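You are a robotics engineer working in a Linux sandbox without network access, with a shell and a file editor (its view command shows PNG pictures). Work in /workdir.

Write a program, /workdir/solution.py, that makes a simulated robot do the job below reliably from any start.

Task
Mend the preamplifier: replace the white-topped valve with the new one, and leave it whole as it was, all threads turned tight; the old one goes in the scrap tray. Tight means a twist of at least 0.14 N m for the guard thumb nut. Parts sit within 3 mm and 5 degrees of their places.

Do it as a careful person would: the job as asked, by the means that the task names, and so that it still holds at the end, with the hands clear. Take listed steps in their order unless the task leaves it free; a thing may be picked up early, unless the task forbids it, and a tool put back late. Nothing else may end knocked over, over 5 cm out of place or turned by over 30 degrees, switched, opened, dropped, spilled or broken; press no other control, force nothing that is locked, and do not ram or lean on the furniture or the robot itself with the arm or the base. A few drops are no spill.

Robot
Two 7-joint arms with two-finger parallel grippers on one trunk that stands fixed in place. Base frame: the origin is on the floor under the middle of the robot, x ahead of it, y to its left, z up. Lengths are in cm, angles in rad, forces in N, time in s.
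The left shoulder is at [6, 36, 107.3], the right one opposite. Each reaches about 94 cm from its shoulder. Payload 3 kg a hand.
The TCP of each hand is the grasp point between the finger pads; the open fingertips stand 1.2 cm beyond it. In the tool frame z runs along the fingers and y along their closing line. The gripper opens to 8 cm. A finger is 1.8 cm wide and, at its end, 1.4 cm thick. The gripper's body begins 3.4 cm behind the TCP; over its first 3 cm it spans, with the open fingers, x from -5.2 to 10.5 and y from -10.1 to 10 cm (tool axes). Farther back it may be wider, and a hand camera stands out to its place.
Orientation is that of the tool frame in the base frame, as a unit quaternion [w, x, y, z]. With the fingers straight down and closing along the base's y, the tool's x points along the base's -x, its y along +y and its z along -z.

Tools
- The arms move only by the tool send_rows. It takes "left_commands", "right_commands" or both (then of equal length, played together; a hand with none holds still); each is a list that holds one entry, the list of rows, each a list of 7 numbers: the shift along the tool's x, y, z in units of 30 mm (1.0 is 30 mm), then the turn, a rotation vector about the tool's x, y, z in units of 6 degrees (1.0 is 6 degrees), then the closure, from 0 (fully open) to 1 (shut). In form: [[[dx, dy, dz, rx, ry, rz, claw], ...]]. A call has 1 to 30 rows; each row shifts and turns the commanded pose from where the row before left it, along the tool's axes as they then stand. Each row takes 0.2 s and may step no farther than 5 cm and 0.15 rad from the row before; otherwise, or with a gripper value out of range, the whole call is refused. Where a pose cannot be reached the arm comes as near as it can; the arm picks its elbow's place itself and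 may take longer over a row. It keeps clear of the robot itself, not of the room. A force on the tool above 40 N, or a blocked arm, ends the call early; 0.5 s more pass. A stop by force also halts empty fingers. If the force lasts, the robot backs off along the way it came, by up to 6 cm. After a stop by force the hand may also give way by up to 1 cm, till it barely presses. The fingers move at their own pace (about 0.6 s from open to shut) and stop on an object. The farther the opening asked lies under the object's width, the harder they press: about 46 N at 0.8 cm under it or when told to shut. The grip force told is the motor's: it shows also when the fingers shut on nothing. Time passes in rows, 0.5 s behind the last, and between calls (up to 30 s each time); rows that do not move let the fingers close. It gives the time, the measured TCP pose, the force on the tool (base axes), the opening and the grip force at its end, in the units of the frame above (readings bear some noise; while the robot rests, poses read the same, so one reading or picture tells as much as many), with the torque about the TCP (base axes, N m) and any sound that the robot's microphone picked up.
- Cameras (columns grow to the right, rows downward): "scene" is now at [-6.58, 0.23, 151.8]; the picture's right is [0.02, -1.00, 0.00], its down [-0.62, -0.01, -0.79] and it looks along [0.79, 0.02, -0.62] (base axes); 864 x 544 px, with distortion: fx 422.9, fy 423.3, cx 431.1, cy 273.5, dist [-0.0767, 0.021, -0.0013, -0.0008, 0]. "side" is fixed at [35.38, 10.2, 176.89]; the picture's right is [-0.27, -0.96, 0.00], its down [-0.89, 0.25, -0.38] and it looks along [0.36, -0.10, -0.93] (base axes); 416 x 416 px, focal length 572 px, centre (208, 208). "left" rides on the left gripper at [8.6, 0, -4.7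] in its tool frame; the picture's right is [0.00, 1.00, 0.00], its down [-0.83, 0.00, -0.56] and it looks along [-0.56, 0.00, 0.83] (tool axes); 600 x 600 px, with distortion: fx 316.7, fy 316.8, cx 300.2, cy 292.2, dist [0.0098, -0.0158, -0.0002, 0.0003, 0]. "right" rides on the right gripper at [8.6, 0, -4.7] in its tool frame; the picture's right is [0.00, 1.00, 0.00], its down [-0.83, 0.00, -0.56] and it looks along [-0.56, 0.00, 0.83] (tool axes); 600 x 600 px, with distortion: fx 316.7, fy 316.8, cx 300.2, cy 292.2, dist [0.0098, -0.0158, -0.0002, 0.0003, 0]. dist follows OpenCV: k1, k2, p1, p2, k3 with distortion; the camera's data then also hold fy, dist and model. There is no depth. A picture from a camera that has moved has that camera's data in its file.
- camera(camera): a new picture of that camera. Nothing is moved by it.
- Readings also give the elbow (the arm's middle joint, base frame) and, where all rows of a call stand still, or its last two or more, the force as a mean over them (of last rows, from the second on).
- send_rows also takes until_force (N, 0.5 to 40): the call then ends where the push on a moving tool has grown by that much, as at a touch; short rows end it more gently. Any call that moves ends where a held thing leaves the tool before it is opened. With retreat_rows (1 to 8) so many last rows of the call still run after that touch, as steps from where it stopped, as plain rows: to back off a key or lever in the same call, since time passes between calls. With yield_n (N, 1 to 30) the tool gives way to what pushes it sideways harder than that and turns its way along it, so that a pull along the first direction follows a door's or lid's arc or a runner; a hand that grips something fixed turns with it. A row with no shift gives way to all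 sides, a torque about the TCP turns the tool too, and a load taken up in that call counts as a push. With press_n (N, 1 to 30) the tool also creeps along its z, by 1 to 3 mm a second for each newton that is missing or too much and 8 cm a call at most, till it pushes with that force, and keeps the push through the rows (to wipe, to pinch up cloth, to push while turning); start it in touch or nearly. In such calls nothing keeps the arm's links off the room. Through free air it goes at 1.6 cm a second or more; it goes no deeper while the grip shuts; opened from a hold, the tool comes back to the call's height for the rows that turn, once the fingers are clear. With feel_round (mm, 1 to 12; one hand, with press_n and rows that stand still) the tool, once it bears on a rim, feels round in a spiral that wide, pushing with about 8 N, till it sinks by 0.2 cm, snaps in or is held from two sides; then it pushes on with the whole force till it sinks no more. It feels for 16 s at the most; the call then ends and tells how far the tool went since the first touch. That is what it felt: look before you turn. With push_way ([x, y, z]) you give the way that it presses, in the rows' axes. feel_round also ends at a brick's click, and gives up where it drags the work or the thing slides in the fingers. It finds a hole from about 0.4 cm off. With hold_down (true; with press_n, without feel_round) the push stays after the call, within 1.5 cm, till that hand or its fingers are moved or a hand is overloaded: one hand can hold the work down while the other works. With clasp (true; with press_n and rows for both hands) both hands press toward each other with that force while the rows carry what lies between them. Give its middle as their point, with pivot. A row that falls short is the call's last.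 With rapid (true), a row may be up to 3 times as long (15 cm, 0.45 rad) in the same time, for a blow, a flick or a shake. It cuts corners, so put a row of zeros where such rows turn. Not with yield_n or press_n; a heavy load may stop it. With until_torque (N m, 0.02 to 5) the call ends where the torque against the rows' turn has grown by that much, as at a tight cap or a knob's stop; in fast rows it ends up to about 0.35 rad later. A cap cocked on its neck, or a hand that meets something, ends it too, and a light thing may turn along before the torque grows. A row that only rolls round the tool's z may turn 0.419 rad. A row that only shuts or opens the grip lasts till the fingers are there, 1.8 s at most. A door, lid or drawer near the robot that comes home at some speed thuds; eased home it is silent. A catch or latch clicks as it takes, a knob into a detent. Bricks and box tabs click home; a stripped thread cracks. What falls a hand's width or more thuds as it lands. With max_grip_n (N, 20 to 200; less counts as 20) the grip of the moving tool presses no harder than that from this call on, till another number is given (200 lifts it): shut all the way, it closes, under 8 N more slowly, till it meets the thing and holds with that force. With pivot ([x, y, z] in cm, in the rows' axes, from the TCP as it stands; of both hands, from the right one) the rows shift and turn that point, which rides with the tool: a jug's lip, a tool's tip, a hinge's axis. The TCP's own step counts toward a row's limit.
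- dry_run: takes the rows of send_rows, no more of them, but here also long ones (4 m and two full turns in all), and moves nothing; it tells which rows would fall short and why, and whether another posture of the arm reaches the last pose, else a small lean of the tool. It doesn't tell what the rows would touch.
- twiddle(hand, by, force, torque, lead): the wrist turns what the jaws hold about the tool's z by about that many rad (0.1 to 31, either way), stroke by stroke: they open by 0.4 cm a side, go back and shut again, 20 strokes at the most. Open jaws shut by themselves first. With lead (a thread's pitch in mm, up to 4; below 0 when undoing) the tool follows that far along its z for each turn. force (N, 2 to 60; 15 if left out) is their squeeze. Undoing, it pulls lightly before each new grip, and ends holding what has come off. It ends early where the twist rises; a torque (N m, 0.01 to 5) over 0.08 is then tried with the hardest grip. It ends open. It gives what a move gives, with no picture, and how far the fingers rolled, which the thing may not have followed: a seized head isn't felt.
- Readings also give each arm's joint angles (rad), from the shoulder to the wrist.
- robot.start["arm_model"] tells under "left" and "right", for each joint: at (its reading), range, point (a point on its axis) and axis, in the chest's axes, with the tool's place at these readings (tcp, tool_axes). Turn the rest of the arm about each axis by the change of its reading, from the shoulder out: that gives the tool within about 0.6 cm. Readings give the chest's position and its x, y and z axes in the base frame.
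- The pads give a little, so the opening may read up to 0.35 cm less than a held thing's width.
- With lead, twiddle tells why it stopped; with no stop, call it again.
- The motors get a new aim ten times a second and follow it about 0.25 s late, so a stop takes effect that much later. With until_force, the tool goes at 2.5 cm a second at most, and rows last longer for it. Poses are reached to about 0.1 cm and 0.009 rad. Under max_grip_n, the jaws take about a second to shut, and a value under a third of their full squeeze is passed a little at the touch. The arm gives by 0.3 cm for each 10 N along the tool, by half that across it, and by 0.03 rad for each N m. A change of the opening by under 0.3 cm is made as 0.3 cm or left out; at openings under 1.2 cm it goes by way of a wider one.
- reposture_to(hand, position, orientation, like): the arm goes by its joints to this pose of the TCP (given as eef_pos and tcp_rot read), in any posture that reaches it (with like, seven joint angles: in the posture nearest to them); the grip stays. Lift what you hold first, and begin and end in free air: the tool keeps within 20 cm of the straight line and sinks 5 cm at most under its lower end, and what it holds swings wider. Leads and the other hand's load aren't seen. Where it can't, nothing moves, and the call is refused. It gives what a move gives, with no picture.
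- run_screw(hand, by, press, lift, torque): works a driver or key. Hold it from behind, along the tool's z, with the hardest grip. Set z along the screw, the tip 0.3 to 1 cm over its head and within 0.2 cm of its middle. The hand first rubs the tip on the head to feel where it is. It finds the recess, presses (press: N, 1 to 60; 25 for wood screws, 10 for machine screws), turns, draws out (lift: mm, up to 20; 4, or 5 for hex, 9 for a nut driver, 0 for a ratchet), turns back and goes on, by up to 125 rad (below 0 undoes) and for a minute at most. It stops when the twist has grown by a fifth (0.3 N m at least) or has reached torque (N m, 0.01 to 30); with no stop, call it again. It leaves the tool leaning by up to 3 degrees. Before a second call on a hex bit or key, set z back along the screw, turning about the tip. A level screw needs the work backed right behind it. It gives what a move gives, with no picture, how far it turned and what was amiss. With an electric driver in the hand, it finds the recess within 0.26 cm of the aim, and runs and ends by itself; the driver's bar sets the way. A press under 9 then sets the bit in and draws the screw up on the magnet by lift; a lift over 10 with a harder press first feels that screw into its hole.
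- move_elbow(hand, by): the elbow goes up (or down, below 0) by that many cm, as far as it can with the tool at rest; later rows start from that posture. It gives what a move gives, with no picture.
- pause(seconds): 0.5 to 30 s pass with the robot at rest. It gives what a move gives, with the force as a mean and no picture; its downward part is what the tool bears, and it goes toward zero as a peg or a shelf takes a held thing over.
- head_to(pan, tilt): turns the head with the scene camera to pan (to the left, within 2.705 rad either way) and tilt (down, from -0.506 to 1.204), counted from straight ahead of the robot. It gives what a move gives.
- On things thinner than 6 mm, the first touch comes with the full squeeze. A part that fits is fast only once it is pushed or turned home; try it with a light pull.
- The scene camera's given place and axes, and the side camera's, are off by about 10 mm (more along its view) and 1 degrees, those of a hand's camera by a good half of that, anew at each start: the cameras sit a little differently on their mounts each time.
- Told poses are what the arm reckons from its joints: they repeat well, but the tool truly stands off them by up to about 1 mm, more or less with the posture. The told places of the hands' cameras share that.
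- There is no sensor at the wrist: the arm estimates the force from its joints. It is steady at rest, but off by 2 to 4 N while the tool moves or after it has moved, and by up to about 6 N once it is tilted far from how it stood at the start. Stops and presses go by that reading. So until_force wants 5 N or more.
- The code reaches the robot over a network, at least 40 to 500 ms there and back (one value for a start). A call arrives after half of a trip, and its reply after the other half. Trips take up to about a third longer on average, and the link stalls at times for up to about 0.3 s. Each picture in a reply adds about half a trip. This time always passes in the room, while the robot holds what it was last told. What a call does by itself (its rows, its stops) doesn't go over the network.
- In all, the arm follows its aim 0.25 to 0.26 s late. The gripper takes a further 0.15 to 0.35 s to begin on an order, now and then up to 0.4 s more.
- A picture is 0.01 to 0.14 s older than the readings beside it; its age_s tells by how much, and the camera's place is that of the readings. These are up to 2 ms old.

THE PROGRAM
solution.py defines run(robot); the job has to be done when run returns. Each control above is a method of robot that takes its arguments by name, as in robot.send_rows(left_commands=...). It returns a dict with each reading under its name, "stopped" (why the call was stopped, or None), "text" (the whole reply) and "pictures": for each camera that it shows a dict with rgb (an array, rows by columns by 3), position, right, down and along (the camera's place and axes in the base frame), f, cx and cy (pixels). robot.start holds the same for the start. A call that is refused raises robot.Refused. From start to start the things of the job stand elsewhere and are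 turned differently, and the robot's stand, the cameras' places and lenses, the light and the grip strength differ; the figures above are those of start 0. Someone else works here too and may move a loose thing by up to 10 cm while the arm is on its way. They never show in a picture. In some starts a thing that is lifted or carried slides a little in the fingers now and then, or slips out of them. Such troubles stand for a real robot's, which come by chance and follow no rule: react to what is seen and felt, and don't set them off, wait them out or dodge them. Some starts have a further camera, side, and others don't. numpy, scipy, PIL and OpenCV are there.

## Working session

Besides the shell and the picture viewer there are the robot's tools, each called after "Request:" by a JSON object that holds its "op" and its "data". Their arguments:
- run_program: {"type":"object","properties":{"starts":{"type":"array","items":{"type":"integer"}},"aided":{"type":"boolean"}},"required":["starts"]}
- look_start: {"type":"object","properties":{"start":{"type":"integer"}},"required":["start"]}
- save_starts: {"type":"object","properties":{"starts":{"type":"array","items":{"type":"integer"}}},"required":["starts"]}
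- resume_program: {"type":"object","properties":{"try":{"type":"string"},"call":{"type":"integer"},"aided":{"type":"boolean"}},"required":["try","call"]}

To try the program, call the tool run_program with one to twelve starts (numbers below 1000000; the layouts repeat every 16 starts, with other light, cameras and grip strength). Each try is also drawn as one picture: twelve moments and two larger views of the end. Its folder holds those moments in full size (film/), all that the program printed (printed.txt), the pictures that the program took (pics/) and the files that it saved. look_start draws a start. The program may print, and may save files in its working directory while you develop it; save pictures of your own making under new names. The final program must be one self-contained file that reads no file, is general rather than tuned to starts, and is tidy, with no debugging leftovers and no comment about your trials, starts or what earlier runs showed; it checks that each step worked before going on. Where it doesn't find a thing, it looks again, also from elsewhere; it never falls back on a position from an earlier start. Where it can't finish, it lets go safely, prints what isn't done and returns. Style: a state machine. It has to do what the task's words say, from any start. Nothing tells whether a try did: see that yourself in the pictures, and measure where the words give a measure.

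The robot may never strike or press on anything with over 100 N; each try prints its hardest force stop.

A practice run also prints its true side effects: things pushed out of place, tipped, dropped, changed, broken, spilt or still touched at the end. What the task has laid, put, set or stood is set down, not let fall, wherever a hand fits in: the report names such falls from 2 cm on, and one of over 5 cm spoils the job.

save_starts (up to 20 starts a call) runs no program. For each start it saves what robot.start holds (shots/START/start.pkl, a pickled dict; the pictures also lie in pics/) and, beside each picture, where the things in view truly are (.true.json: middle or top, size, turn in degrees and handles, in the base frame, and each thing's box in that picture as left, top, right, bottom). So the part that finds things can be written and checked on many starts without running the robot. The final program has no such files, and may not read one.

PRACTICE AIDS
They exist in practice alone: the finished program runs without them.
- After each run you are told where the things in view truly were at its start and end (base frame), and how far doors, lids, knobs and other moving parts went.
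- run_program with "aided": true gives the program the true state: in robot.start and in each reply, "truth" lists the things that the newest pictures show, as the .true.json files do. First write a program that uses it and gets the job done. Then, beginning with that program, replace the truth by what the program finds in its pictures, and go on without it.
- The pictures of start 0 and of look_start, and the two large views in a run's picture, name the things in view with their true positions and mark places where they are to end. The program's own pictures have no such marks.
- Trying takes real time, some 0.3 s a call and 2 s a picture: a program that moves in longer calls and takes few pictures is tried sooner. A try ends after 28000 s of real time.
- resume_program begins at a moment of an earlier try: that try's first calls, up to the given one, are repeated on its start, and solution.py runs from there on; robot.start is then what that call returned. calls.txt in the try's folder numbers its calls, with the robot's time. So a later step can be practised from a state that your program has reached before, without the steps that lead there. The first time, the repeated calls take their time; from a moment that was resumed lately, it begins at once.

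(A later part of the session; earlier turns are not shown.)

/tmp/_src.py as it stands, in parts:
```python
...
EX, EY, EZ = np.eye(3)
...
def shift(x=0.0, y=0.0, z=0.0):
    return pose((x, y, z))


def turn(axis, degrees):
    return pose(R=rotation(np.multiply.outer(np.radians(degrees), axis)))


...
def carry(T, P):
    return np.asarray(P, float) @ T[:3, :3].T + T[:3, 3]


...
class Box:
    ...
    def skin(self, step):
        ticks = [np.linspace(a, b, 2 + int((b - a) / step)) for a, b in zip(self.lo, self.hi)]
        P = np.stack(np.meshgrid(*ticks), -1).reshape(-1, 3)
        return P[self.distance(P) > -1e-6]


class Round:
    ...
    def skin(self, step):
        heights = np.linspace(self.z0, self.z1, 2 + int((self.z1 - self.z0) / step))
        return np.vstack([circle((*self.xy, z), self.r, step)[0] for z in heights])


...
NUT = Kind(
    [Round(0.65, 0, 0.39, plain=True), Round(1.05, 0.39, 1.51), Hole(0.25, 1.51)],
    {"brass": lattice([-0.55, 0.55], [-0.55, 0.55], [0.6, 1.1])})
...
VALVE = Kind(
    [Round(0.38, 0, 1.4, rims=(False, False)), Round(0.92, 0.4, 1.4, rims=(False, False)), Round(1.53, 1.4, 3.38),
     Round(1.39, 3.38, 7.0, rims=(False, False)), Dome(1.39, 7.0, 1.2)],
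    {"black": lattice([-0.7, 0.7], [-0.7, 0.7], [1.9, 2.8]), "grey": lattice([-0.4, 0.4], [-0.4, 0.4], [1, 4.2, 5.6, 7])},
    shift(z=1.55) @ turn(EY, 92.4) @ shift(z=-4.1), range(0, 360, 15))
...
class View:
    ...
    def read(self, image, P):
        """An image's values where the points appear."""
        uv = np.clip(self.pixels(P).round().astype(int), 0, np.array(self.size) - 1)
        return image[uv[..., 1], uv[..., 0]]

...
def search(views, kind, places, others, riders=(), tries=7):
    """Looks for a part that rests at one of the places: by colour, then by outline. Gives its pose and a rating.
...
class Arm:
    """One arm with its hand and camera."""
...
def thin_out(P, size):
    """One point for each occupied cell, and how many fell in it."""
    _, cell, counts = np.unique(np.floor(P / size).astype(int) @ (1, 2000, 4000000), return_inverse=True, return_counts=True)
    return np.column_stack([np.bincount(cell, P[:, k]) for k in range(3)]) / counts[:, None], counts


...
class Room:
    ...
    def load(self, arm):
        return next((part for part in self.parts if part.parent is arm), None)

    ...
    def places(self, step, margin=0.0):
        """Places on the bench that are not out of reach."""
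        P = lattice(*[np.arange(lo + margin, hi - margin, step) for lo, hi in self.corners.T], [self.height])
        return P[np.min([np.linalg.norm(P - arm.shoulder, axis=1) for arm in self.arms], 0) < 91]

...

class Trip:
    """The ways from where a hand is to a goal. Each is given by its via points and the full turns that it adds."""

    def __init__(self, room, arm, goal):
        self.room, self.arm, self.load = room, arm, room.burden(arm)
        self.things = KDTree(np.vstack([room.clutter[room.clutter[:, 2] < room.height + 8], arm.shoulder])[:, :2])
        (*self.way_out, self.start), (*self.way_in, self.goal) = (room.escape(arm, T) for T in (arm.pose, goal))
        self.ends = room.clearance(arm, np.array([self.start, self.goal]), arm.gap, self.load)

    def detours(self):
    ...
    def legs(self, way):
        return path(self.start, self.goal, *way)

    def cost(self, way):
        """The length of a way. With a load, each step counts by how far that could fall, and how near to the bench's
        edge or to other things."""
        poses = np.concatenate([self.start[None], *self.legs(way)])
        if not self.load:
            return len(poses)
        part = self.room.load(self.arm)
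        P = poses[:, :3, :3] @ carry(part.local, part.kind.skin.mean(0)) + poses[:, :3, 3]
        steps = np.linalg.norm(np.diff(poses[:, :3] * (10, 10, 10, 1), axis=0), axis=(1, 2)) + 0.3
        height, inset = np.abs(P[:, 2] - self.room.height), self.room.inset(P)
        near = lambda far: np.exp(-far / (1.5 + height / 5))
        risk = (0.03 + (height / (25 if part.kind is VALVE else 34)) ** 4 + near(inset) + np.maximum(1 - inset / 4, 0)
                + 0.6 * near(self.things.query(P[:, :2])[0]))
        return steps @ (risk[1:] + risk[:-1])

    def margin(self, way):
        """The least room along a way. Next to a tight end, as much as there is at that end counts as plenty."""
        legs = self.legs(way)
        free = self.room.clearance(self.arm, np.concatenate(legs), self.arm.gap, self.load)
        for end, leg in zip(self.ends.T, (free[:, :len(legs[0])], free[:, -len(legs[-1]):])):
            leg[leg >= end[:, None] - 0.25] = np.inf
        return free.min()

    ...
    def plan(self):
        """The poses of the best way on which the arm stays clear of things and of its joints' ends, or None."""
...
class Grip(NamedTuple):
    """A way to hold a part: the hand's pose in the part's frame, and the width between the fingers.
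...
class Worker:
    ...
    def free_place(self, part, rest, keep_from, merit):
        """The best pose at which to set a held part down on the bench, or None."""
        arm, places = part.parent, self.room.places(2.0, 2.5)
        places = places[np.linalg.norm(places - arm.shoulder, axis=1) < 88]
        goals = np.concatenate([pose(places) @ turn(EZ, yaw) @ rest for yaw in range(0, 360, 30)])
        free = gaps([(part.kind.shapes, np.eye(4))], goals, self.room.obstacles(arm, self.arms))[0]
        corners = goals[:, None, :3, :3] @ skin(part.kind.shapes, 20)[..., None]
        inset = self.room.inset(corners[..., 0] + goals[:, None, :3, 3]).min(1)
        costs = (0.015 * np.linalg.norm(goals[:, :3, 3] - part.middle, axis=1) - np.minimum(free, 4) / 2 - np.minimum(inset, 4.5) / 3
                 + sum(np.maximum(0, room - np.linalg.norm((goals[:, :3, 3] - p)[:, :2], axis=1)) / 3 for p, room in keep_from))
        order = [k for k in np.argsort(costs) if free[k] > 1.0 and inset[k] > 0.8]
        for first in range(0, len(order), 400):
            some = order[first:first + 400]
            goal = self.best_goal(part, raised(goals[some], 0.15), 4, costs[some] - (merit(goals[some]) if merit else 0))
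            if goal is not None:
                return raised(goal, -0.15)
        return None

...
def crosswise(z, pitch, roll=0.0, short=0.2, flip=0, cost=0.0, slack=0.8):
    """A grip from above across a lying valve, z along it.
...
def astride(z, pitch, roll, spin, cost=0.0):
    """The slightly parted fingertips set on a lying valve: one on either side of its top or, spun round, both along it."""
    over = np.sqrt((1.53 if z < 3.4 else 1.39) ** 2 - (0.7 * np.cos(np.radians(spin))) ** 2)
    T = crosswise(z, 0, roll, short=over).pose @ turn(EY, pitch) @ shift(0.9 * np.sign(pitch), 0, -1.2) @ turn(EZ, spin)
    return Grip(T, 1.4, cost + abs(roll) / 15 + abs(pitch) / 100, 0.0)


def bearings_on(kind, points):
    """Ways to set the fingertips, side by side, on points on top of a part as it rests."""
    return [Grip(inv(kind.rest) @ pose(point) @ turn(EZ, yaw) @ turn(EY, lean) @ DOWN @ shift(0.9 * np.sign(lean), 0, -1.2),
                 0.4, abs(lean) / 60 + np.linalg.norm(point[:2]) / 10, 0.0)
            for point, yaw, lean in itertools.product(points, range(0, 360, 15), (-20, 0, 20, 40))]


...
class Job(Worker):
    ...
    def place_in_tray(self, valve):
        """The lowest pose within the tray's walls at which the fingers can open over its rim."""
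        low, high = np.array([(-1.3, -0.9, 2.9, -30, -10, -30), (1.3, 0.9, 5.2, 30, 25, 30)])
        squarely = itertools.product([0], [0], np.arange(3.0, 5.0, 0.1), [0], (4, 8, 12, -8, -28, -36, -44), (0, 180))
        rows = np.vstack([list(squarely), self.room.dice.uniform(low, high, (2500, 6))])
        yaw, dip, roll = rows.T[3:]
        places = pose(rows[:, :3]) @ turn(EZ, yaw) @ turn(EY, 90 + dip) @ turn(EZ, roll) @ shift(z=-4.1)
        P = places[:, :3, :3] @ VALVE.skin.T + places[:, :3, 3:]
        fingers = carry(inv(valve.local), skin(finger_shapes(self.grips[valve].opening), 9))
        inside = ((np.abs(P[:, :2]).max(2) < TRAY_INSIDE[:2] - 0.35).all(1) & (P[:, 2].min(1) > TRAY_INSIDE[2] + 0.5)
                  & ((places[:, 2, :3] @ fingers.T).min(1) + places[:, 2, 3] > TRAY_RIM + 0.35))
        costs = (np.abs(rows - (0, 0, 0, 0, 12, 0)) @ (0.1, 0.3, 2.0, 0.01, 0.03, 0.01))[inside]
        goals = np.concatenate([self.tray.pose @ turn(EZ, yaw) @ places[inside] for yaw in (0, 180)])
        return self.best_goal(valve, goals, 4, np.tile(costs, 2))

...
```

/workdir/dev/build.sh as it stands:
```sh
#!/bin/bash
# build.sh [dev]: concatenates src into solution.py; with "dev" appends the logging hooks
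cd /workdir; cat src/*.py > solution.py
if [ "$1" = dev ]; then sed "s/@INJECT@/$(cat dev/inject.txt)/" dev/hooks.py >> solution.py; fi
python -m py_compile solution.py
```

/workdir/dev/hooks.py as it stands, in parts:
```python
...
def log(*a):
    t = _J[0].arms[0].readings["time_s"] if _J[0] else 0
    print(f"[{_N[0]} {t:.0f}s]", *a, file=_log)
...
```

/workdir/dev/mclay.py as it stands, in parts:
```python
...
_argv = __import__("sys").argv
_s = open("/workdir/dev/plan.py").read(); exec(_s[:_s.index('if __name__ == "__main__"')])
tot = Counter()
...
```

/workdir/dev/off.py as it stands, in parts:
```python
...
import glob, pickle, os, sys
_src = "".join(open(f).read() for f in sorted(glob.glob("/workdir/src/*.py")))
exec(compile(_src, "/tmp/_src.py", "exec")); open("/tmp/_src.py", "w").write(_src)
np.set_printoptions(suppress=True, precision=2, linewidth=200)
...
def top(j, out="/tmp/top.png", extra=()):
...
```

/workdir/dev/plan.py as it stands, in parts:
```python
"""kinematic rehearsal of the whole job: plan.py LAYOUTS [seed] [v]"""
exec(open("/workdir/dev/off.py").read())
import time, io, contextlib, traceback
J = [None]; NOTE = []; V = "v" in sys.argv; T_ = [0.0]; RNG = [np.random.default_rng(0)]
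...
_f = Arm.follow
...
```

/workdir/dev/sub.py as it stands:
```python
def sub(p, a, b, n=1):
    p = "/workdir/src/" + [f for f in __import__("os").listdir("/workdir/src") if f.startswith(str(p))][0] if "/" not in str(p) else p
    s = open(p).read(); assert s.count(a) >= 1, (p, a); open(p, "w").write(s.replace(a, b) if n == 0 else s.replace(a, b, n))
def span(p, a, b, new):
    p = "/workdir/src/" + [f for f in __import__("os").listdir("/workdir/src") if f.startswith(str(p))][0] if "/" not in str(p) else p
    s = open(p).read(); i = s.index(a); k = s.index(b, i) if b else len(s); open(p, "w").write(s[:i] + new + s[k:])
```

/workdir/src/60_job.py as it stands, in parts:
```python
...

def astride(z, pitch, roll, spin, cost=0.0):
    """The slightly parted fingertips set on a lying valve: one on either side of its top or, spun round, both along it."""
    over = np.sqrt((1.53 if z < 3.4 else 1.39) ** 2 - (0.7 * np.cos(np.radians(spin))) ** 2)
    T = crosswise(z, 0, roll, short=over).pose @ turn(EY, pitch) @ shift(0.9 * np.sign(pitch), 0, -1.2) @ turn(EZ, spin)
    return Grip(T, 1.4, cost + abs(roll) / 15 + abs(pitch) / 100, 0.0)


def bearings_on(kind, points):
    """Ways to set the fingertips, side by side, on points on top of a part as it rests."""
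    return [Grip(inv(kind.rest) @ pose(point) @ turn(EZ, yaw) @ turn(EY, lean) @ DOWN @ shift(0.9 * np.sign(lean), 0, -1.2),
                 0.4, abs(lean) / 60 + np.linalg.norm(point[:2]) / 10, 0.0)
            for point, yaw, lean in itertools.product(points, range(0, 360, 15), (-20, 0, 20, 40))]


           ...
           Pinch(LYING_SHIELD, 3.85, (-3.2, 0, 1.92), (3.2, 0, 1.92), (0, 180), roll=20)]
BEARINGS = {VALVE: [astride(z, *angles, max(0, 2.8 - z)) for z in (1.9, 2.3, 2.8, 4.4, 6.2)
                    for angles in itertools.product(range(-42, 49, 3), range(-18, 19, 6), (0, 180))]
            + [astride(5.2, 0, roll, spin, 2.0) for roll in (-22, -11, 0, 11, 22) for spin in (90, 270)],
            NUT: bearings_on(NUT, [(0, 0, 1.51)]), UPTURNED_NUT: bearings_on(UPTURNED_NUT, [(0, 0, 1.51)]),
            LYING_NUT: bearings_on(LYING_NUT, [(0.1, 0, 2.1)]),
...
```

```bash
cd /workdir; export OMP_NUM_THREADS=1; python - <<'E'
exec(open("dev/sub.py").read())
span(60, "def astride(", "def bearings_on", '''def astride(z, gap, pitch, roll, spin, cost=0.0):
    """The parted fingertips set on a lying valve: one on either side of its top or, spun round, both along it."""
    over = np.sqrt((1.53 if z < 3.4 else 1.39) ** 2 - (gap / 2 * np.cos(np.radians(spin))) ** 2)
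    T = crosswise(z, 0, roll, short=over).pose @ turn(EY, pitch) @ shift(0.9 * np.sign(pitch), 0, -1.2) @ turn(EZ, spin)
    return Grip(T, gap, cost + abs(roll) / 15 + abs(pitch) / 60 + 2.2 - gap, 0.0)


''')
span(60, "BEARINGS = {VALVE", "            NUT: bearings_on(NUT", '''BEARINGS = {VALVE: [astride(z, gap, *angles, max(0, 2.8 - z)) for z in (1.9, 2.3, 2.8, 4.4, 6.2) for gap in (1.4, 2.2)
                    for angles in itertools.product(range(-42, 49, 6), range(-18, 19, 6), (0, 180))]
            + [astride(5.2, 1.4, 0, roll, spin, 2.0) for roll in (-22, -11, 0, 11, 22) for spin in (90, 270)],
''')
E
echo "041_start102 34" >> dev/resume.txt; ./dev/build.sh dev
```

```text
(no output)
```

Request:
{"op": "run_program", "data": {"starts": [118,134]}}

```text
start 118: the program ran to its end; ended at 1257 s after 296 calls; force stops 0; side effects: none; picture: runs/042_start118/film.png
truly, at the start (base frame, cm): guard plate middle [71.1, 10.0, 93.9], turned -90.0 degrees; valve middle [71.9, 20.4, 81.5], turned 56.0 degrees; valve shield middle [71.1, 10.0, 88.8], turned -90.0 degrees; guard thumb nut middle [71.1, 15.6, 95.1], turned -90.0 degrees; guard thumb nut middle [71.1, 4.4, 95.1], turned -90.0 degrees; white-topped valve middle [71.1, 10.0, 88.7], turned -90.0 degrees; scrap tray top [83.6, -18.5, 80.4], turned -100.0 degrees; valve holder middle [73.1, 26.3, 81.0], turned -122.0 degrees; valve preamplifier middle [72.3, 10.0, 87.7], turned -90.0 degrees
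truly, at the end (base frame, cm): guard plate middle [70.7, 10.0, 93.9], turned -89.0 degrees; valve middle [70.8, 10.0, 88.7], turned -89.0 degrees; valve shield middle [70.8, 10.0, 88.8], turned -89.0 degrees; guard thumb nut middle [70.8, 15.6, 95.1], turned 123.0 degrees; guard thumb nut middle [70.8, 4.4, 95.1], turned 164.0 degrees; white-topped valve middle [82.8, -20.4, 82.2], turned 164.0 degrees; scrap tray top [83.6, -18.6, 80.4], turned -100.0 degrees
truly, parts that move: top sideboard drawer slides from 0 (shut) to 308 (open) mm: 0 at the start, 0 to 0 on the way, 0 at the end; left sideboard door turns from 0 (shut) to 108 (open) degrees: 0 at the start, 0 to 0 on the way, 0 at the end
The preamplifier is mended.

start 134: the program ran to its end; ended at 1389 s after 295 calls; force stops 0; side effects: none; picture: runs/042_start134/film.png
truly, at the start (base frame, cm): guard plate middle [71.1, 10.0, 93.9], turned -90.0 degrees; valve middle [71.9, 20.4, 81.5], turned 56.0 degrees; valve shield middle [71.1, 10.0, 88.8], turned -90.0 degrees; guard thumb nut middle [71.1, 15.6, 95.1], turned -90.0 degrees; guard thumb nut middle [71.1, 4.4, 95.1], turned -90.0 degrees; white-topped valve middle [71.1, 10.0, 88.7], turned -90.0 degrees; scrap tray top [83.6, -18.5, 80.4], turned -100.0 degrees; pencil middle [92.3, -18.4, 88.9], turned -29.0 degrees; pen middle [92.6, -21.5, 87.5], turned 29.0 degrees
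truly, at the end (base frame, cm): guard plate middle [71.0, 10.0, 93.9], turned -90.0 degrees; valve middle [71.0, 10.0, 88.7], turned -90.0 degrees; valve shield middle [71.0, 10.0, 88.8], turned -91.0 degrees; guard thumb nut middle [71.0, 15.6, 95.1], turned -117.0 degrees; guard thumb nut middle [70.9, 4.4, 95.1], turned -72.0 degrees; white-topped valve middle [83.3, -19.0, 81.9], turned 143.0 degrees; scrap tray top [83.3, -18.3, 80.4], turned -101.0 degrees
truly, parts that move: top sideboard drawer slides from 0 (shut) to 308 (open) mm: 0 at the start, 0 to 0 on the way, 0 at the end; left sideboard door turns from 0 (shut) to 108 (open) degrees: 0 at the start, 0 to 0 on the way, 0 at the end
The preamplifier is mended.
```

```bash
cd /workdir; for s in 118 134; do echo == $s; ./dev/lg.sh 042_start$s 34 130 | grep -v "hold\|measure\|stripe" | cut -c1-200 | head -40; done; cat dev/lg.sh
```

```text
== 118
[34 58s] calibrated n=7 amp [71.05 10.08 80.02] -0.17 fix [-0.02 0.17 -1.19] [ 0.42 -0.29 0.23] 
[34 58s] calibrated n=7 amp [71.05 10.09 80.01] -0.18 fix [-0.02 0.17 -1.19] [ 0.43 -0.3 0.23] 
[34 58s] calibrated n=9 amp [71.01 10.03 80.01] 0.11 fix [-0.22 0.13 0.75] [-0.05 0.09 0.05] 
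[34 58s] seek scrap tray True TRAY [ 83.83 -18.53 80.01] 
[34 58s] seek new valve True VALVE [67.89 21.66 81.73] 
[34 58s] STATE STAND_VALVE
[34 58s] choose new valve None
[34 58s] choose new valve None
[34 58s] choose new valve ('left', array([-0.6 , 0.1 , 1.07]), array([ 0.9 , -0.15, 0.41]))
[49 106s] let go new valve [67.27 35.97 81.66] [67.27 35.97 81.73]
[51 109s] STATE STAND_VALVE
[51 109s] choose new valve ('left', array([-0.2, 0. , 5.9]), array([1., 0., 0.]))
[74 168s] felt round [0.11, -0.23, -1.03]
[74 168s] sink new valve True off=[ 0.2 -0.25 -0.17] yaw=0.10
[74 168s] let go new valve [73.07 26.14 80.44] [72.87 26.39 80.61]
[76 171s] STATE UNDO_NUTS
[76 171s] choose left nut ('left', array([0. , 0. , 1.6]), array([ 0., 0., -1.]))
[96 400s] let go left nut [69.3 35.91 80.27] [69.3 35.91 80.01]
[98 404s] choose right nut ('left', array([0. , 0. , 1.6]), array([ 0., 0., -1.]))
[114 605s] let go right nut [ 69.44 -10.03 79.98] [ 69.44 -10.03 80.01]
[116 608s] STATE LIFT_PLATE
[116 608s] choose guard plate ('left', array([0. , 0. , 1.35]), array([ 0., 0., -1.]))
[129 635s] let go guard plate [71.38 44.04 80.02] [71.38 44.04 80.01]
== 134
[34 70s] calibrated n=7 amp [71.18 10.02 79.96] -0.17 fix [ 0.61 -0.12 -0.17] [-0.13 -0.33 0.28] 
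[34 70s] calibrated n=7 amp [71.18 10.02 79.95] -0.18 fix [ 0.61 -0.13 -0.17] [-0.13 -0.34 0.29] 
[34 70s] calibrated n=9 amp [71.15 10.03 79.95] 0.05 fix [-0.46 -0.33 0.15] [0.21 0.64 0.02] 
[34 70s] seek scrap tray True TRAY [ 83.83 -18.66 79.95] 
[34 70s] seek new valve True VALVE [68.02 21.65 81.67] 
[34 70s] STATE STAND_VALVE
[34 70s] choose new valve None
[34 70s] choose new valve None
[34 70s] choose new valve ('left', array([-0.61, 0.12, 1.13]), array([ 0.9 , -0.17, 0.39]))
[49 122s] let go new valve [67.27 35.99 81.61] [67.27 35.99 81.67]
[51 126s] STATE STAND_VALVE
[51 126s] choose new valve ('left', array([-0.2, 0. , 5.9]), array([1., 0., 0.]))
[68 178s] SLIDE new valve move=[-0.27 0. -0. ] belief 
[71 186s] sink new valve True off=[ 0.01 -0.03 -0.24] yaw=-0.20
[71 186s] let go new valve [73.21 26.45 80.31] [73.2 26.49 80.55]
[73 190s] STATE UNDO_NUTS
[73 190s] choose left nut ('left', array([0. , 0. , 1.6]), array([ 0., 0., -1.]))
[93 428s] let go left nut [69.34 36.02 80.05] [69.34 36.02 79.95]
[95 431s] choose right nut ('left', array([0. , 0. , 1.6]), array([ 0., 0., -1.]))
[111 639s] let go right nut [71.39 -6.03 79.93] [71.39 -6.03 79.95]
[113 642s] STATE LIFT_PLATE
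[113 642s] choose guard plate ('left', array([0. , 0. , 1.35]), array([ 0., 0., -1.]))
[127 676s] let go guard plate [71.4 43.98 79.97] [71.4 43.98 79.95]
[129 680s] STATE LIFT_SHIELD
[129 680s] choose shield ('left', array([0. , 0. , 7.5]), array([ 0., 0., -1.]))
#!/bin/bash
# lg.sh RUN [from_call] [to_call] [v|q|s]: compact log (s = only states, troubles, probes, notes)
for f in $(ls -d /workdir/runs/$1*); do
awk -v a=${2:-0} -v b=${3:-99999} '{n=$1; gsub(/\[/,"",n); if ($1 !~ /^\[/ || (n+0>=a && n+0<=b)) print}' $f/log.txt | if [ "$4" = v ]; then grep -v " camera  \| measure \| hold " | sed -E 's/ q=\[[^]]*\]//; s/ cpu=0\.[0-9]//; s/send_rows/rows/; s/  +/ /g'; elif [ "$4" = q ]; then cat; elif [ "$4" = s ]; then grep -v "^\[[0-9]* [0-9]*s\]     [lr] \| measure \| hold \| choose " | sed -E 's/  +/ /g'; else grep -v "^\[[0-9]* [0-9]*s\]     [lr] " | sed -E 's/  +/ /g; s/ at \[[^]]*\] [-0-9.]*//'; fi | cut -c1-${W:-210}; done
```

View /workdir/runs/042_start118/film.png

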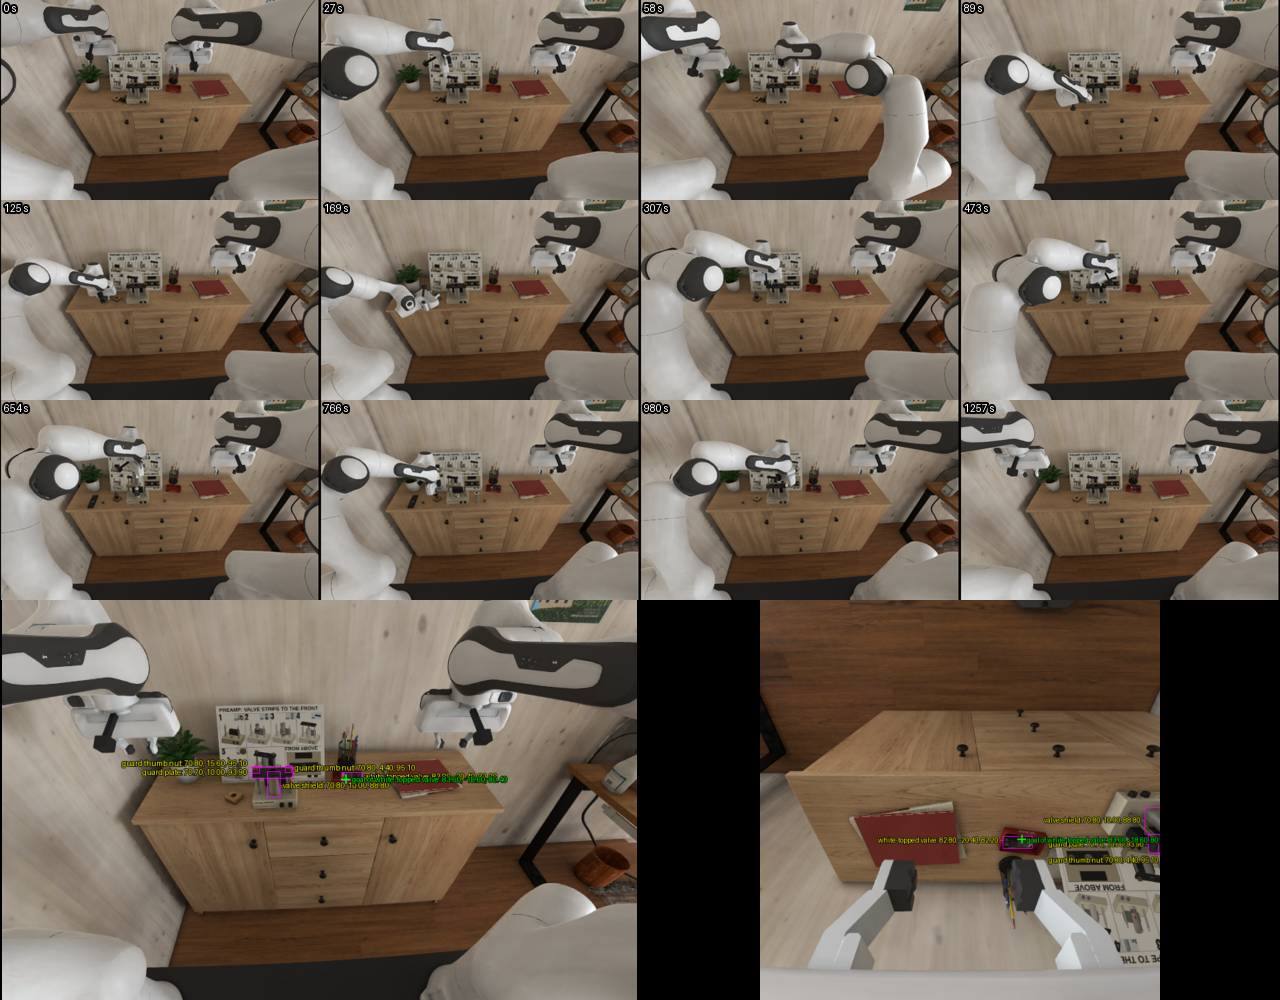

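```bash
cd /workdir; ./dev/lg.sh 042_start118 140 190 v | cut -c1-190 | sed -n '/STATE SCRAP/,/STATE FIT_VALVE/p' | tail -22
```

```text
[153 678s] l rows 1 p=[71.07 9.9 90.66] yaw=-50.1 lean=0.3 F=[0.4 0.4 0.9] Mz=-0.04 gap=2.7
[154 681s] NOTE heard: pop
[154 681s] l rows 10 p=[71.11 9.91 93.09] yaw=-50.1 lean=0.3 F=[ 0.3 0.6 -0.6] Mz=-0.18 gap=2.7 heard: pop
[155 683s] l rows 4 p=[71.09 9.82 95.63] yaw=-50.1 lean=0.3 F=[ 0.1 0.5 -0.2] Mz=-0.12 gap=2.7
[157 690s] l rows 19 p=[ 72.75 -18.53 93.53] yaw=-106.5 lean=41.8 F=[-0.1 -1.2 -1.6] Mz=-0.04 gap=2.7 cpu=2.5
[158 691s] r rows 1 p=[ 48.02 -36.04 118.12] yaw=0.1 lean=0.0 F=[ 1.8 -0.5 -0.1] Mz=0.07 gap=4.9
[159 696s] r rows 18 p=[ 72.18 -26.77 94.59] yaw=121.0 lean=59.2 F=[ 0.2 -0.9 1.2] Mz=-0.03 gap=4.9
[161 700s] r rows 16 {'until_force': 6.0} p=[ 73.87 -20.97 90.88] yaw=120.6 lean=58.6 F=[-1.6 -2.7 3. ] Mz=-0.14 gap=4.9
[162 702s] r rows 1 p=[ 73.91 -21. 90.93] yaw=120.5 lean=58.7 F=[ 0.1 -0.7 2.4] Mz=-0.25 gap=3.04
[163 704s] l rows 1 p=[ 72.7 -18.52 93.56] yaw=-106.5 lean=41.7 F=[-0.9 -1.8 -0.5] Mz=0.02 gap=4.52
[164 706s] l rows 8 p=[ 70.64 -15.03 98.02] yaw=-106.5 lean=41.8 F=[-1.9 -0.9 -1.9] Mz=0.06 gap=4.52
[166 711s] l rows 18 p=[ 47.99 36.05 118.03] yaw=-0.2 lean=0.3 F=[0.1 0.2 0. ] Mz=-0.08 gap=4.52
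[167 715s] r rows 15 p=[ 82.43 -21.28 90.21] yaw=79.5 lean=18.9 F=[-0.6 -0.2 0.8] Mz=0.07 gap=3.04
[169 716s] r rows 2 p=[ 82.47 -21.06 90.19] yaw=78.9 lean=19.1 F=[ 1.9 -1.2 0.7] Mz=0.02 gap=3.04
[170 719s] r rows 11 {'until_force': 6.0} p=[ 82.49 -21.11 85.28] yaw=78.9 lean=19.5 F=[0.6 0. 0.2] Mz=0.03 gap=3.04
[170 719s] let go old valve [ 82.21 -23.39 85.01] None
[171 720s] r rows 1 p=[ 82.49 -21.1 85.28] yaw=78.9 lean=19.5 F=[0.6 0.1 0.2] Mz=0.04 gap=4.84
[172 723s] r rows 9 p=[ 82.43 -21.09 93.26] yaw=78.9 lean=19.5 F=[ 0.9 0.2 -0.8] Mz=0.01 gap=4.84
[172 723s] STATE SCRAP_VALVE
[173 727s] r rows 16 p=[ 81.23 -18.31 93.04] yaw=0.1 lean=0.1 F=[ 1.4 -2.2 2.7] Mz=0.03 gap=4.84
[174 727s] tray filled True
[174 727s] STATE FIT_VALVE
```

```bash
cd /workdir; ls runs/042_start118/pics | sed -n 1,400p | grep -i right | tail -6; python - <<'E'
import pickle,cv2
d=pickle.load(open("/workdir/runs/042_start118/view_0174.pkl","rb"))
im=cv2.imdecode(d["pic"]["rgb"],1)[:,:,::-1]
cv2.imwrite("/tmp/a.png",im)
E
```

```text
197_right.json
197_right.png
200_right.json
200_right.png
207_right.json
207_right.png
```

View /tmp/a.png

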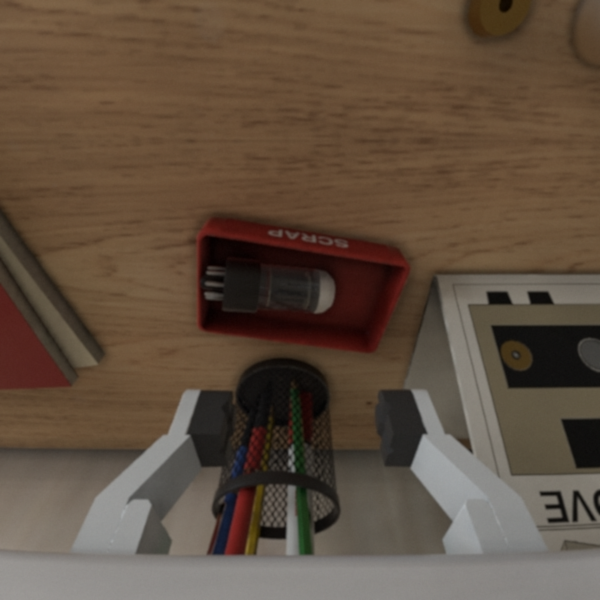

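```bash
cd /workdir; python - <<'E'
import glob,re
rows=[]
for d in sorted(glob.glob("runs/*")):
    try: L=open(d+"/log.txt").read().split("\n")
    except: continue
    for i,l in enumerate(L):
        m=re.search(r"INJECT drop (.*) near \[(.*)\]",l)
        if m:
            out="?"
            for k in L[i+1:i+200]:
                if "INJECT" in k: break
                if "look_below" in k or "GONE" in k:
                    out="GONE" if "GONE" in k else re.sub(r"\s+"," ",k.split("->")[1])[:70]; break
            rows.append((m[1].split()[-1],[round(float(x)) for x in m[2].split()],d[5:],out))
from collections import Counter
print(Counter(r[0] for r in rows))
for kind in ("nut","plate","shield","valve"):
    R=sorted([r for r in rows if r[0]==kind],key=lambda r:r[1][2])
    print(kind, " ".join(("*" if r[3]=="GONE" or re.search(r", [0-9]\.[0-9]+\]",r[3]) else "")+str(r[1]).replace(" ","") for r in R))
E
python -c "import mujoco; print(mujoco.__version__)"
```

```text
Counter({'valve': 15, 'nut': 15, 'shield': 15, 'plate': 10})
nut [0,27,4] [-2,23,5] [5,-31,5] [-1,25,8] [4,-17,9] [2,24,9] [5,-18,10] [4,-13,13] *[0,18,14] [-1,-13,16] [-1,17,16] *[-1,17,17] [3,-10,17] [0,14,19] [-1,15,19]
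plate [0,32,4] [-2,-19,4] [0,44,4] [2,43,7] [2,24,12] [4,18,13] [2,16,13] [-2,36,15] [-1,37,17] [4,16,18]
shield [-1,39,14] [8,1,17] [9,-5,21] [4,17,22] [5,1,22] [5,-6,24] [2,1,24] [6,10,25] [3,7,26] [4,5,26] [0,7,27] *[-1,17,27] [3,5,27] [2,10,30] [2,11,36]
valve [4,26,4] [-3,21,6] [4,-25,8] [-3,-25,8] [-1,24,9] [0,-29,9] [8,9,12] [0,-22,12] [6,9,14] *[0,-20,15] [-4,-26,19] [-2,-13,22] [-3,-20,22] [3,14,24] [-2,5,27]
3.10.0
```

```bash
cd /workdir; export OMP_NUM_THREADS=1; sed -n 60,120p dev/plan.py; cp -r src /tmp/src_042; grep -n "^def \|^class " src/10_geometry.py src/20_vision.py; sed -n '/^def skin/,/^$/p' src/10_geometry.py
```

```text
if hasattr(Job, "inspect"): Job.inspect = lambda s: State.DONE
_lg = Worker.let_go
def let_go(s, part, parent, T, lift):
    NOTE.append(f"{part.parent.name[0]}:{part.name.split()[0]}" + (f"@{(part.middle - s.amp.pose[:3, 3])[:2].round().astype(int).tolist()}".replace(" ", "") if parent is None else ""))
    _lg(s, part, parent, T, lift)
Worker.let_go = let_go
_dr = Worker.drag
def drag(s, part, *x): a = part.middle; _dr(s, part, *x); part.lost = False; NOTE.append(f'DRAG{(part.middle - a)[:2]}')
Worker.drag = drag
HS = []
_f = Arm.follow
def follow(s, poses):
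    part = J[0].room.load(s)
    if part and len(poses):
        P = carry(part.local, part.kind.skin.mean(0)); M = np.array(poses)[:, :3, :3] @ P + np.array(poses)[:, :3, 3]
        HS.append(f"{s.name[0]}{part.name[:3]}:{len(poses)}/{(M[:, 2] - 80).mean():.0f}/{(M[:, 2] - 80).max():.0f}/i{J[0].room.inset(M).min():.0f}")
    _f(s, poses)
Arm.follow = follow
def jostle(j, part, rng):
    for _ in range(200):
        a, r = rng.uniform(0, 6.28), rng.uniform(3, 10); T = shift(r * np.cos(a), r * np.sin(a)) @ part.pose; P = carry(T, part.kind.skin)
        if j.room.inset(P).min() > 1 and KDTree(j.room.obstacles(j.arms[0], [part, *j.arms])).query(P)[0].min() > 1.5 and min(np.linalg.norm((T[:3, 3] - a.shoulder)[:2]) for a in j.arms) < 80:
            part.pose = T; return
if __name__ == "__main__":
  seed = int(sys.argv[2]) if len(sys.argv) > 2 and sys.argv[2].isdigit() else 0
  for n in eval(sys.argv[1]):
    J[0] = j = load(f"/workdir/dev/st/{n}.pkl", n); NOTE.clear(); T_[0] = 0; t = time.process_time(); RNG[0] = rng = np.random.default_rng(seed * 100 + n)
    if seed:
        for p in (j.new, j.holder, j.tray): jostle(j, p, rng)
    out = io.StringIO()
    with contextlib.redirect_stdout(sys.stdout if V else out):
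        try: j.run(State.STAND_VALVE)
        except Exception: traceback.print_exc(file=sys.stdout)
    if os.environ.get("H"): print("   ", " ".join(HS)); HS.clear()
    lines = Counter(l for l in out.getvalue().split("\n") if l and "mended" not in l)
    print(n, f"cpu {time.process_time() - t:.0f} t {T_[0]:.0f}", " ".join(NOTE)[:420], "".join(f"\n      {c}x {l[:150]}" for l, c in lines.items()), flush=True)
src/10_geometry.py:6:def unit(v):
src/10_geometry.py:10:def pose(p=(0, 0, 0), R=np.eye(3)):
src/10_geometry.py:16:def rotation(v):
src/10_geometry.py:21:def frame(p, x, y, z):
src/10_geometry.py:27:def shift(x=0.0, y=0.0, z=0.0):
src/10_geometry.py:31:def turn(axis, degrees):
src/10_geometry.py:35:def twist(v):
src/10_geometry.py:40:def rotvec(R):
src/10_geometry.py:44:def inv(T):
src/10_geometry.py:48:def carry(T, P):
src/10_geometry.py:52:def heading(v):
src/10_geometry.py:56:def wrap(degrees):
src/10_geometry.py:60:def between(a, b):
src/10_geometry.py:65:def apart(A, B):
src/10_geometry.py:71:def raised(T, dz):
src/10_geometry.py:75:def resting(T, P):
src/10_geometry.py:80:def lattice(xs, ys, zs):
src/10_geometry.py:84:def stroke(a, b, step):
src/10_geometry.py:91:def circle(centre, r, step):
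src/10_geometry.py:98:def outside(*excess):
src/10_geometry.py:103:class Box:
src/10_geometry.py:137:class Round:
src/10_geometry.py:173:class Dome:
src/10_geometry.py:199:class Hole:
src/10_geometry.py:210:def solids(shapes):
src/10_geometry.py:214:def skin(shapes, step):
src/10_geometry.py:218:def hidden(bodies, eye, P):
src/10_geometry.py:228:def distance(bodies, P):
src/20_vision.py:4:class Camera:
src/20_vision.py:11:class View:
src/20_vision.py:75:def stereo(a, b):
src/20_vision.py:96:def outline(view, bodies, others):
src/20_vision.py:116:def slopes(view, uv, normals, width):
src/20_vision.py:126:def nearest_edges(slope):
src/20_vision.py:137:def vote(J, slope):
src/20_vision.py:152:def fit(views, bodies, about, spread, others=(), camera=None):
src/20_vision.py:189:def likeness(views, kind, T, moves, seen):
src/20_vision.py:199:def resemblance(views, kind, T, others, riders=()):
src/20_vision.py:211:def search(views, kind, places, others, riders=(), tries=7):
src/20_vision.py:241:def stripe(view, T, others):
def skin(shapes, step):
    return np.vstack([s.skin(step) for s in solids(shapes)])
```

```bash
cd /workdir; export OMP_NUM_THREADS=1; python - <<'E'
exec(open("dev/sub.py").read())
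sub(40, '''class Trip:
''', '''class Hazard:
    """How bad it would be if a hand's load fell: by its height, the bench's edge, and the things that it would glance off."""

    def __init__(self, room, arm):
        self.room, self.part = room, room.load(arm)
        others = [carry(part.pose, part.kind.skin) for part in room.parts if part.placed and part.parent not in room.arms]
        self.others = KDTree(thin_out(np.vstack(others) * (1, 1, 0), 0.7)[0][:, :2])
        self.clutter = KDTree(np.vstack([room.clutter[room.clutter[:, 2] < room.height + 8], arm.shoulder])[:, :2])

    def at(self, P):
        height, inset = np.abs(P[..., 2] - self.room.height), self.room.inset(P)
        near = lambda far: np.exp(-far / (1.5 + height / 5))
        fall = (height / (25 if self.part.kind is VALVE else 34)) ** 4
        brink = near(inset) + np.maximum(1 - inset / 4, 0)
        over = np.exp(-np.maximum(0, self.others.query(P[..., :2])[0] - 1.5) / 1.5) * np.minimum(height / 12, 1)
        return 0.03 + fall + brink + over + 0.6 * near(self.clutter.query(P[..., :2])[0])

    def towards(self, places):
        """The hazard summed up along the straight way from where the load is to each of the places."""
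        ways = np.linspace(self.part.middle, places + 6 * EZ, 12)
        return self.at(ways).mean(0) * np.linalg.norm(ways[-1] - ways[0], axis=1)


class Trip:
''')
sub(40, '''        self.things = KDTree(np.vstack([room.clutter[room.clutter[:, 2] < room.height + 8], arm.shoulder])[:, :2])
''', '''        self.hazard = self.load and Hazard(room, arm)
''')
span(40, '''        """The length of a way. With a load''', '''    def margin(''', '''        """The length of a way. With a load, each step counts by its hazard."""
        poses = np.concatenate([self.start[None], *self.legs(way)])
        if not self.load:
            return len(poses)
        part = self.room.load(self.arm)
        risk = self.hazard.at(poses[:, :3, :3] @ carry(part.local, part.kind.skin.mean(0)) + poses[:, :3, 3])
        steps = np.linalg.norm(np.diff(poses[:, :3] * (10, 10, 10, 1), axis=0), axis=(1, 2)) + 0.3
        return steps @ (risk[1:] + risk[:-1])

''')
sub(50, "costs = (0.015 * np.linalg.norm(goals[:, :3, 3] - part.middle, axis=1) - np.minimum(free, 4) / 2", "costs = (0.06 * np.tile(Hazard(self.room, arm).towards(places), 12) - np.minimum(free, 4) / 2")
sub(60, "squarely = itertools.product([0], [0]", "squarely = itertools.product([0.3], [0]")
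sub(60, "(np.abs(rows - (0, 0, 0, 0, 12, 0)) @ (0.1, 0.3,", "(np.abs(rows - (0.3, 0, 0, 0, 12, 0)) @ (0.4, 0.3,")
E
python - <<'E'
s=open("/workdir/dev/plan.py").read()
s=s.replace("""    _f(s, poses)
Arm.follow""","""        if not hasattr(J[0], "risk"): J[0].risk = Counter()
        r = J[0].room; O = np.vstack([carry(p.pose, p.kind.skin) for p in r.parts if p.placed and p.parent not in r.arms and p.base is not J[0].amp] + [np.zeros((1, 3))])
        M = np.vstack([part.middle, M]); ds = np.linalg.norm(np.diff(M, axis=0), axis=1); M = M[1:]; h = M[:, 2] - 80
        far = KDTree(O[:, :2]).query(M[:, :2])[0]
        J[0].risk.update(length=ds.sum(), over=ds @ ((far < 2.5) & (h > 8)), brink=ds @ np.exp(-r.inset(M) / (1.5 + h / 5)), high=ds @ (h / 25) ** 4)
        if os.environ.get("D"): WAYS.append(M)
    _f(s, poses)
Arm.follow""").replace("HS = []","HS = []; WAYS = []")
s=s.replace("""    lines = Counter(""","""    if os.environ.get("D"): top(j, f"/tmp/top{n}.png", [np.vstack([np.linspace(a, b, 8) for a, b in zip(M, M[1:])]) for M in WAYS if len(M) > 1]); WAYS.clear()
    print("    RISK", *[f"{k} {v:.0f}" for k, v in getattr(j, "risk", {}).items()])
    lines = Counter(""")
open("/workdir/dev/plan.py","w").write(s)
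E
(mkdir -p /tmp/old/dev; sed 's#/workdir/src/#/tmp/src_042/#; s#/tmp/_src.py#/tmp/_src2.py#g' dev/off.py > /tmp/old/off.py; sed 's#/workdir/dev/off.py#/tmp/old/off.py#' dev/plan.py > /tmp/old/plan.py; timeout 550 python /tmp/old/plan.py "range(0,16,2)" > /tmp/p_old.txt 2>&1 &) ; D=1 timeout 550 python dev/plan.py "range(0,16,2)" > /tmp/p_new.txt 2>&1; sleep 5; cut -c1-330 /tmp/p_old.txt; echo; cut -c1-330 /tmp/p_new.txt
```

```text
    RISK length 384 over 170 brink 58 high 57
0 cpu 26 t 327 Vh[-4,6,-1] l:new l:left@[-2,23] r:right@[0,-37] l:guard@[0,31] l:shield@[-2,39] r:old elb repost l:new l:shield Vp[-5,0,0] l:guard repost 
    RISK length 441 over 124 brink 74 high 65
2 cpu 33 t 354 l:new@[1,28] Vh[-8,3,0] l:new l:left@[-2,34] r:right@[6,-42] l:guard@[0,44] l:shield@[0,28] repost r:old elb l:new l:shield Vp[-5,0,0] l:guard 
    RISK length 370 over 157 brink 51 high 62
4 cpu 21 t 320 elb Vh[-4,6,0] l:new l:left@[-2,22] r:right@[0,-36] l:guard@[0,30] l:shield@[4,22] r:old elb l:new l:shield Vp[-5,0,0] l:guard repost 
    RISK length 424 over 136 brink 75 high 87
6 cpu 32 t 341 l:new@[0,25] l:new repost l:left@[-2,25] l:right@[-2,-19] l:guard@[0,35] l:shield@[-2,45] r:old elb l:new l:shield Vp[-5,0,0] l:guard 
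    RISK length 365 over 106 brink 55 high 60
8 cpu 20 t 305 l:new@[1,24] Vh[-6,3,-1] l:new l:left@[0,28] l:right@[-2,-18] l:guard@[0,36] l:shield@[-2,22] repost r:old elb repost nogaze130 l:new l:shield Vp[-5,0,0] l:guard 
    RISK length 406 over 147 brink 64 high 64
10 cpu 33 t 343 l:new@[0,25] elb Vh[-5,8,-1] l:new l:left@[0,25] l:right@[-2,-17] l:guard@[0,33] l:shield@[-2,43] r:old elb repost l:new l:shield Vp[-5,0,0] l:guard 

    RISK length 390 over 43 brink 82 high 62
0 cpu 24 t 327 Vh[-4,6,-1] l:new l:left@[-2,23] r:right@[0,-37] l:guard@[0,31] l:shield@[4,23] r:old elb l:new l:shield Vp[-5,0,0] l:guard repost 
    RISK length 402 over 101 brink 66 high 61
2 cpu 26 t 344 l:new@[1,28] Vh[-4,6,0] l:new l:left@[6,16] r:right@[6,-42] l:guard@[0,30] l:shield@[-2,38] r:old elb l:new l:shield Vp[-5,0,0] l:guard repost 
    RISK length 380 over 75 brink 96 high 56
4 cpu 19 t 323 elb Vh[-4,6,0] l:new l:left@[-2,22] r:right@[-2,-36] l:guard@[0,30] l:shield@[4,22] r:old elb l:new l:shield Vp[-5,0,0] l:guard repost 
    RISK length 379 over 33 brink 66 high 56
6 cpu 27 t 340 l:new@[0,25] Vh[-1,9,-1] l:new repost l:left@[-2,25] l:right@[-2,-19] l:guard@[0,35] l:shield@[2,-15] r:old elb elb elb l:new l:shield Vp[-5,0,0] l:guard 
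    RISK length 378 over 54 brink 73 high 58
8 cpu 23 t 326 l:new@[0,24] Vh[-7,7,0] l:new l:left@[-2,24] l:right@[-2,-18] l:guard@[0,32] l:shield@[6,22] repost r:old elb repost nogaze130 l:new l:shield Vp[-5,0,0] l:guard 
    RISK length 384 over 26 brink 78 high 58
10 cpu 28 t 335 l:new@[0,25] Vh[-1,2,0] l:new l:left@[0,25] l:right@[-2,-17] l:guard@[0,33] l:shield@[2,-13] repost r:old elb repost l:new l:shield Vp[-5,0,0] l:guard 
    RISK length 411 over 79 brink 110 high 62
12 cpu 20 t 310 Vh[-4,6,3] l:new l:left@[-2,24] l:right@[0,30] l:guard@[0,42] l:shield@[-4,36] repost r:old elb elb l:new l:shield Vp[-5,0,0] l:guard 
    RISK length 409 over 82 brink 84 high 55
14 cpu 17 t 297 elb Vh[-3,7,0] l:new l:left@[2,25] l:right@[-2,29] l:guard@[0,37] l:shield@[-4,23] r:old repost l:new l:shield Vp[-5,0,0] l:guard 
```

```bash
cd /workdir; python - <<'E'
import cv2,numpy as np
ims=[cv2.imread(f"/tmp/top{n}.png")[330:720,150:1150] for n in (0,4,10,12)]
cv2.imwrite("/tmp/a.png",np.vstack(ims))
E
```

```text
(no output)
```

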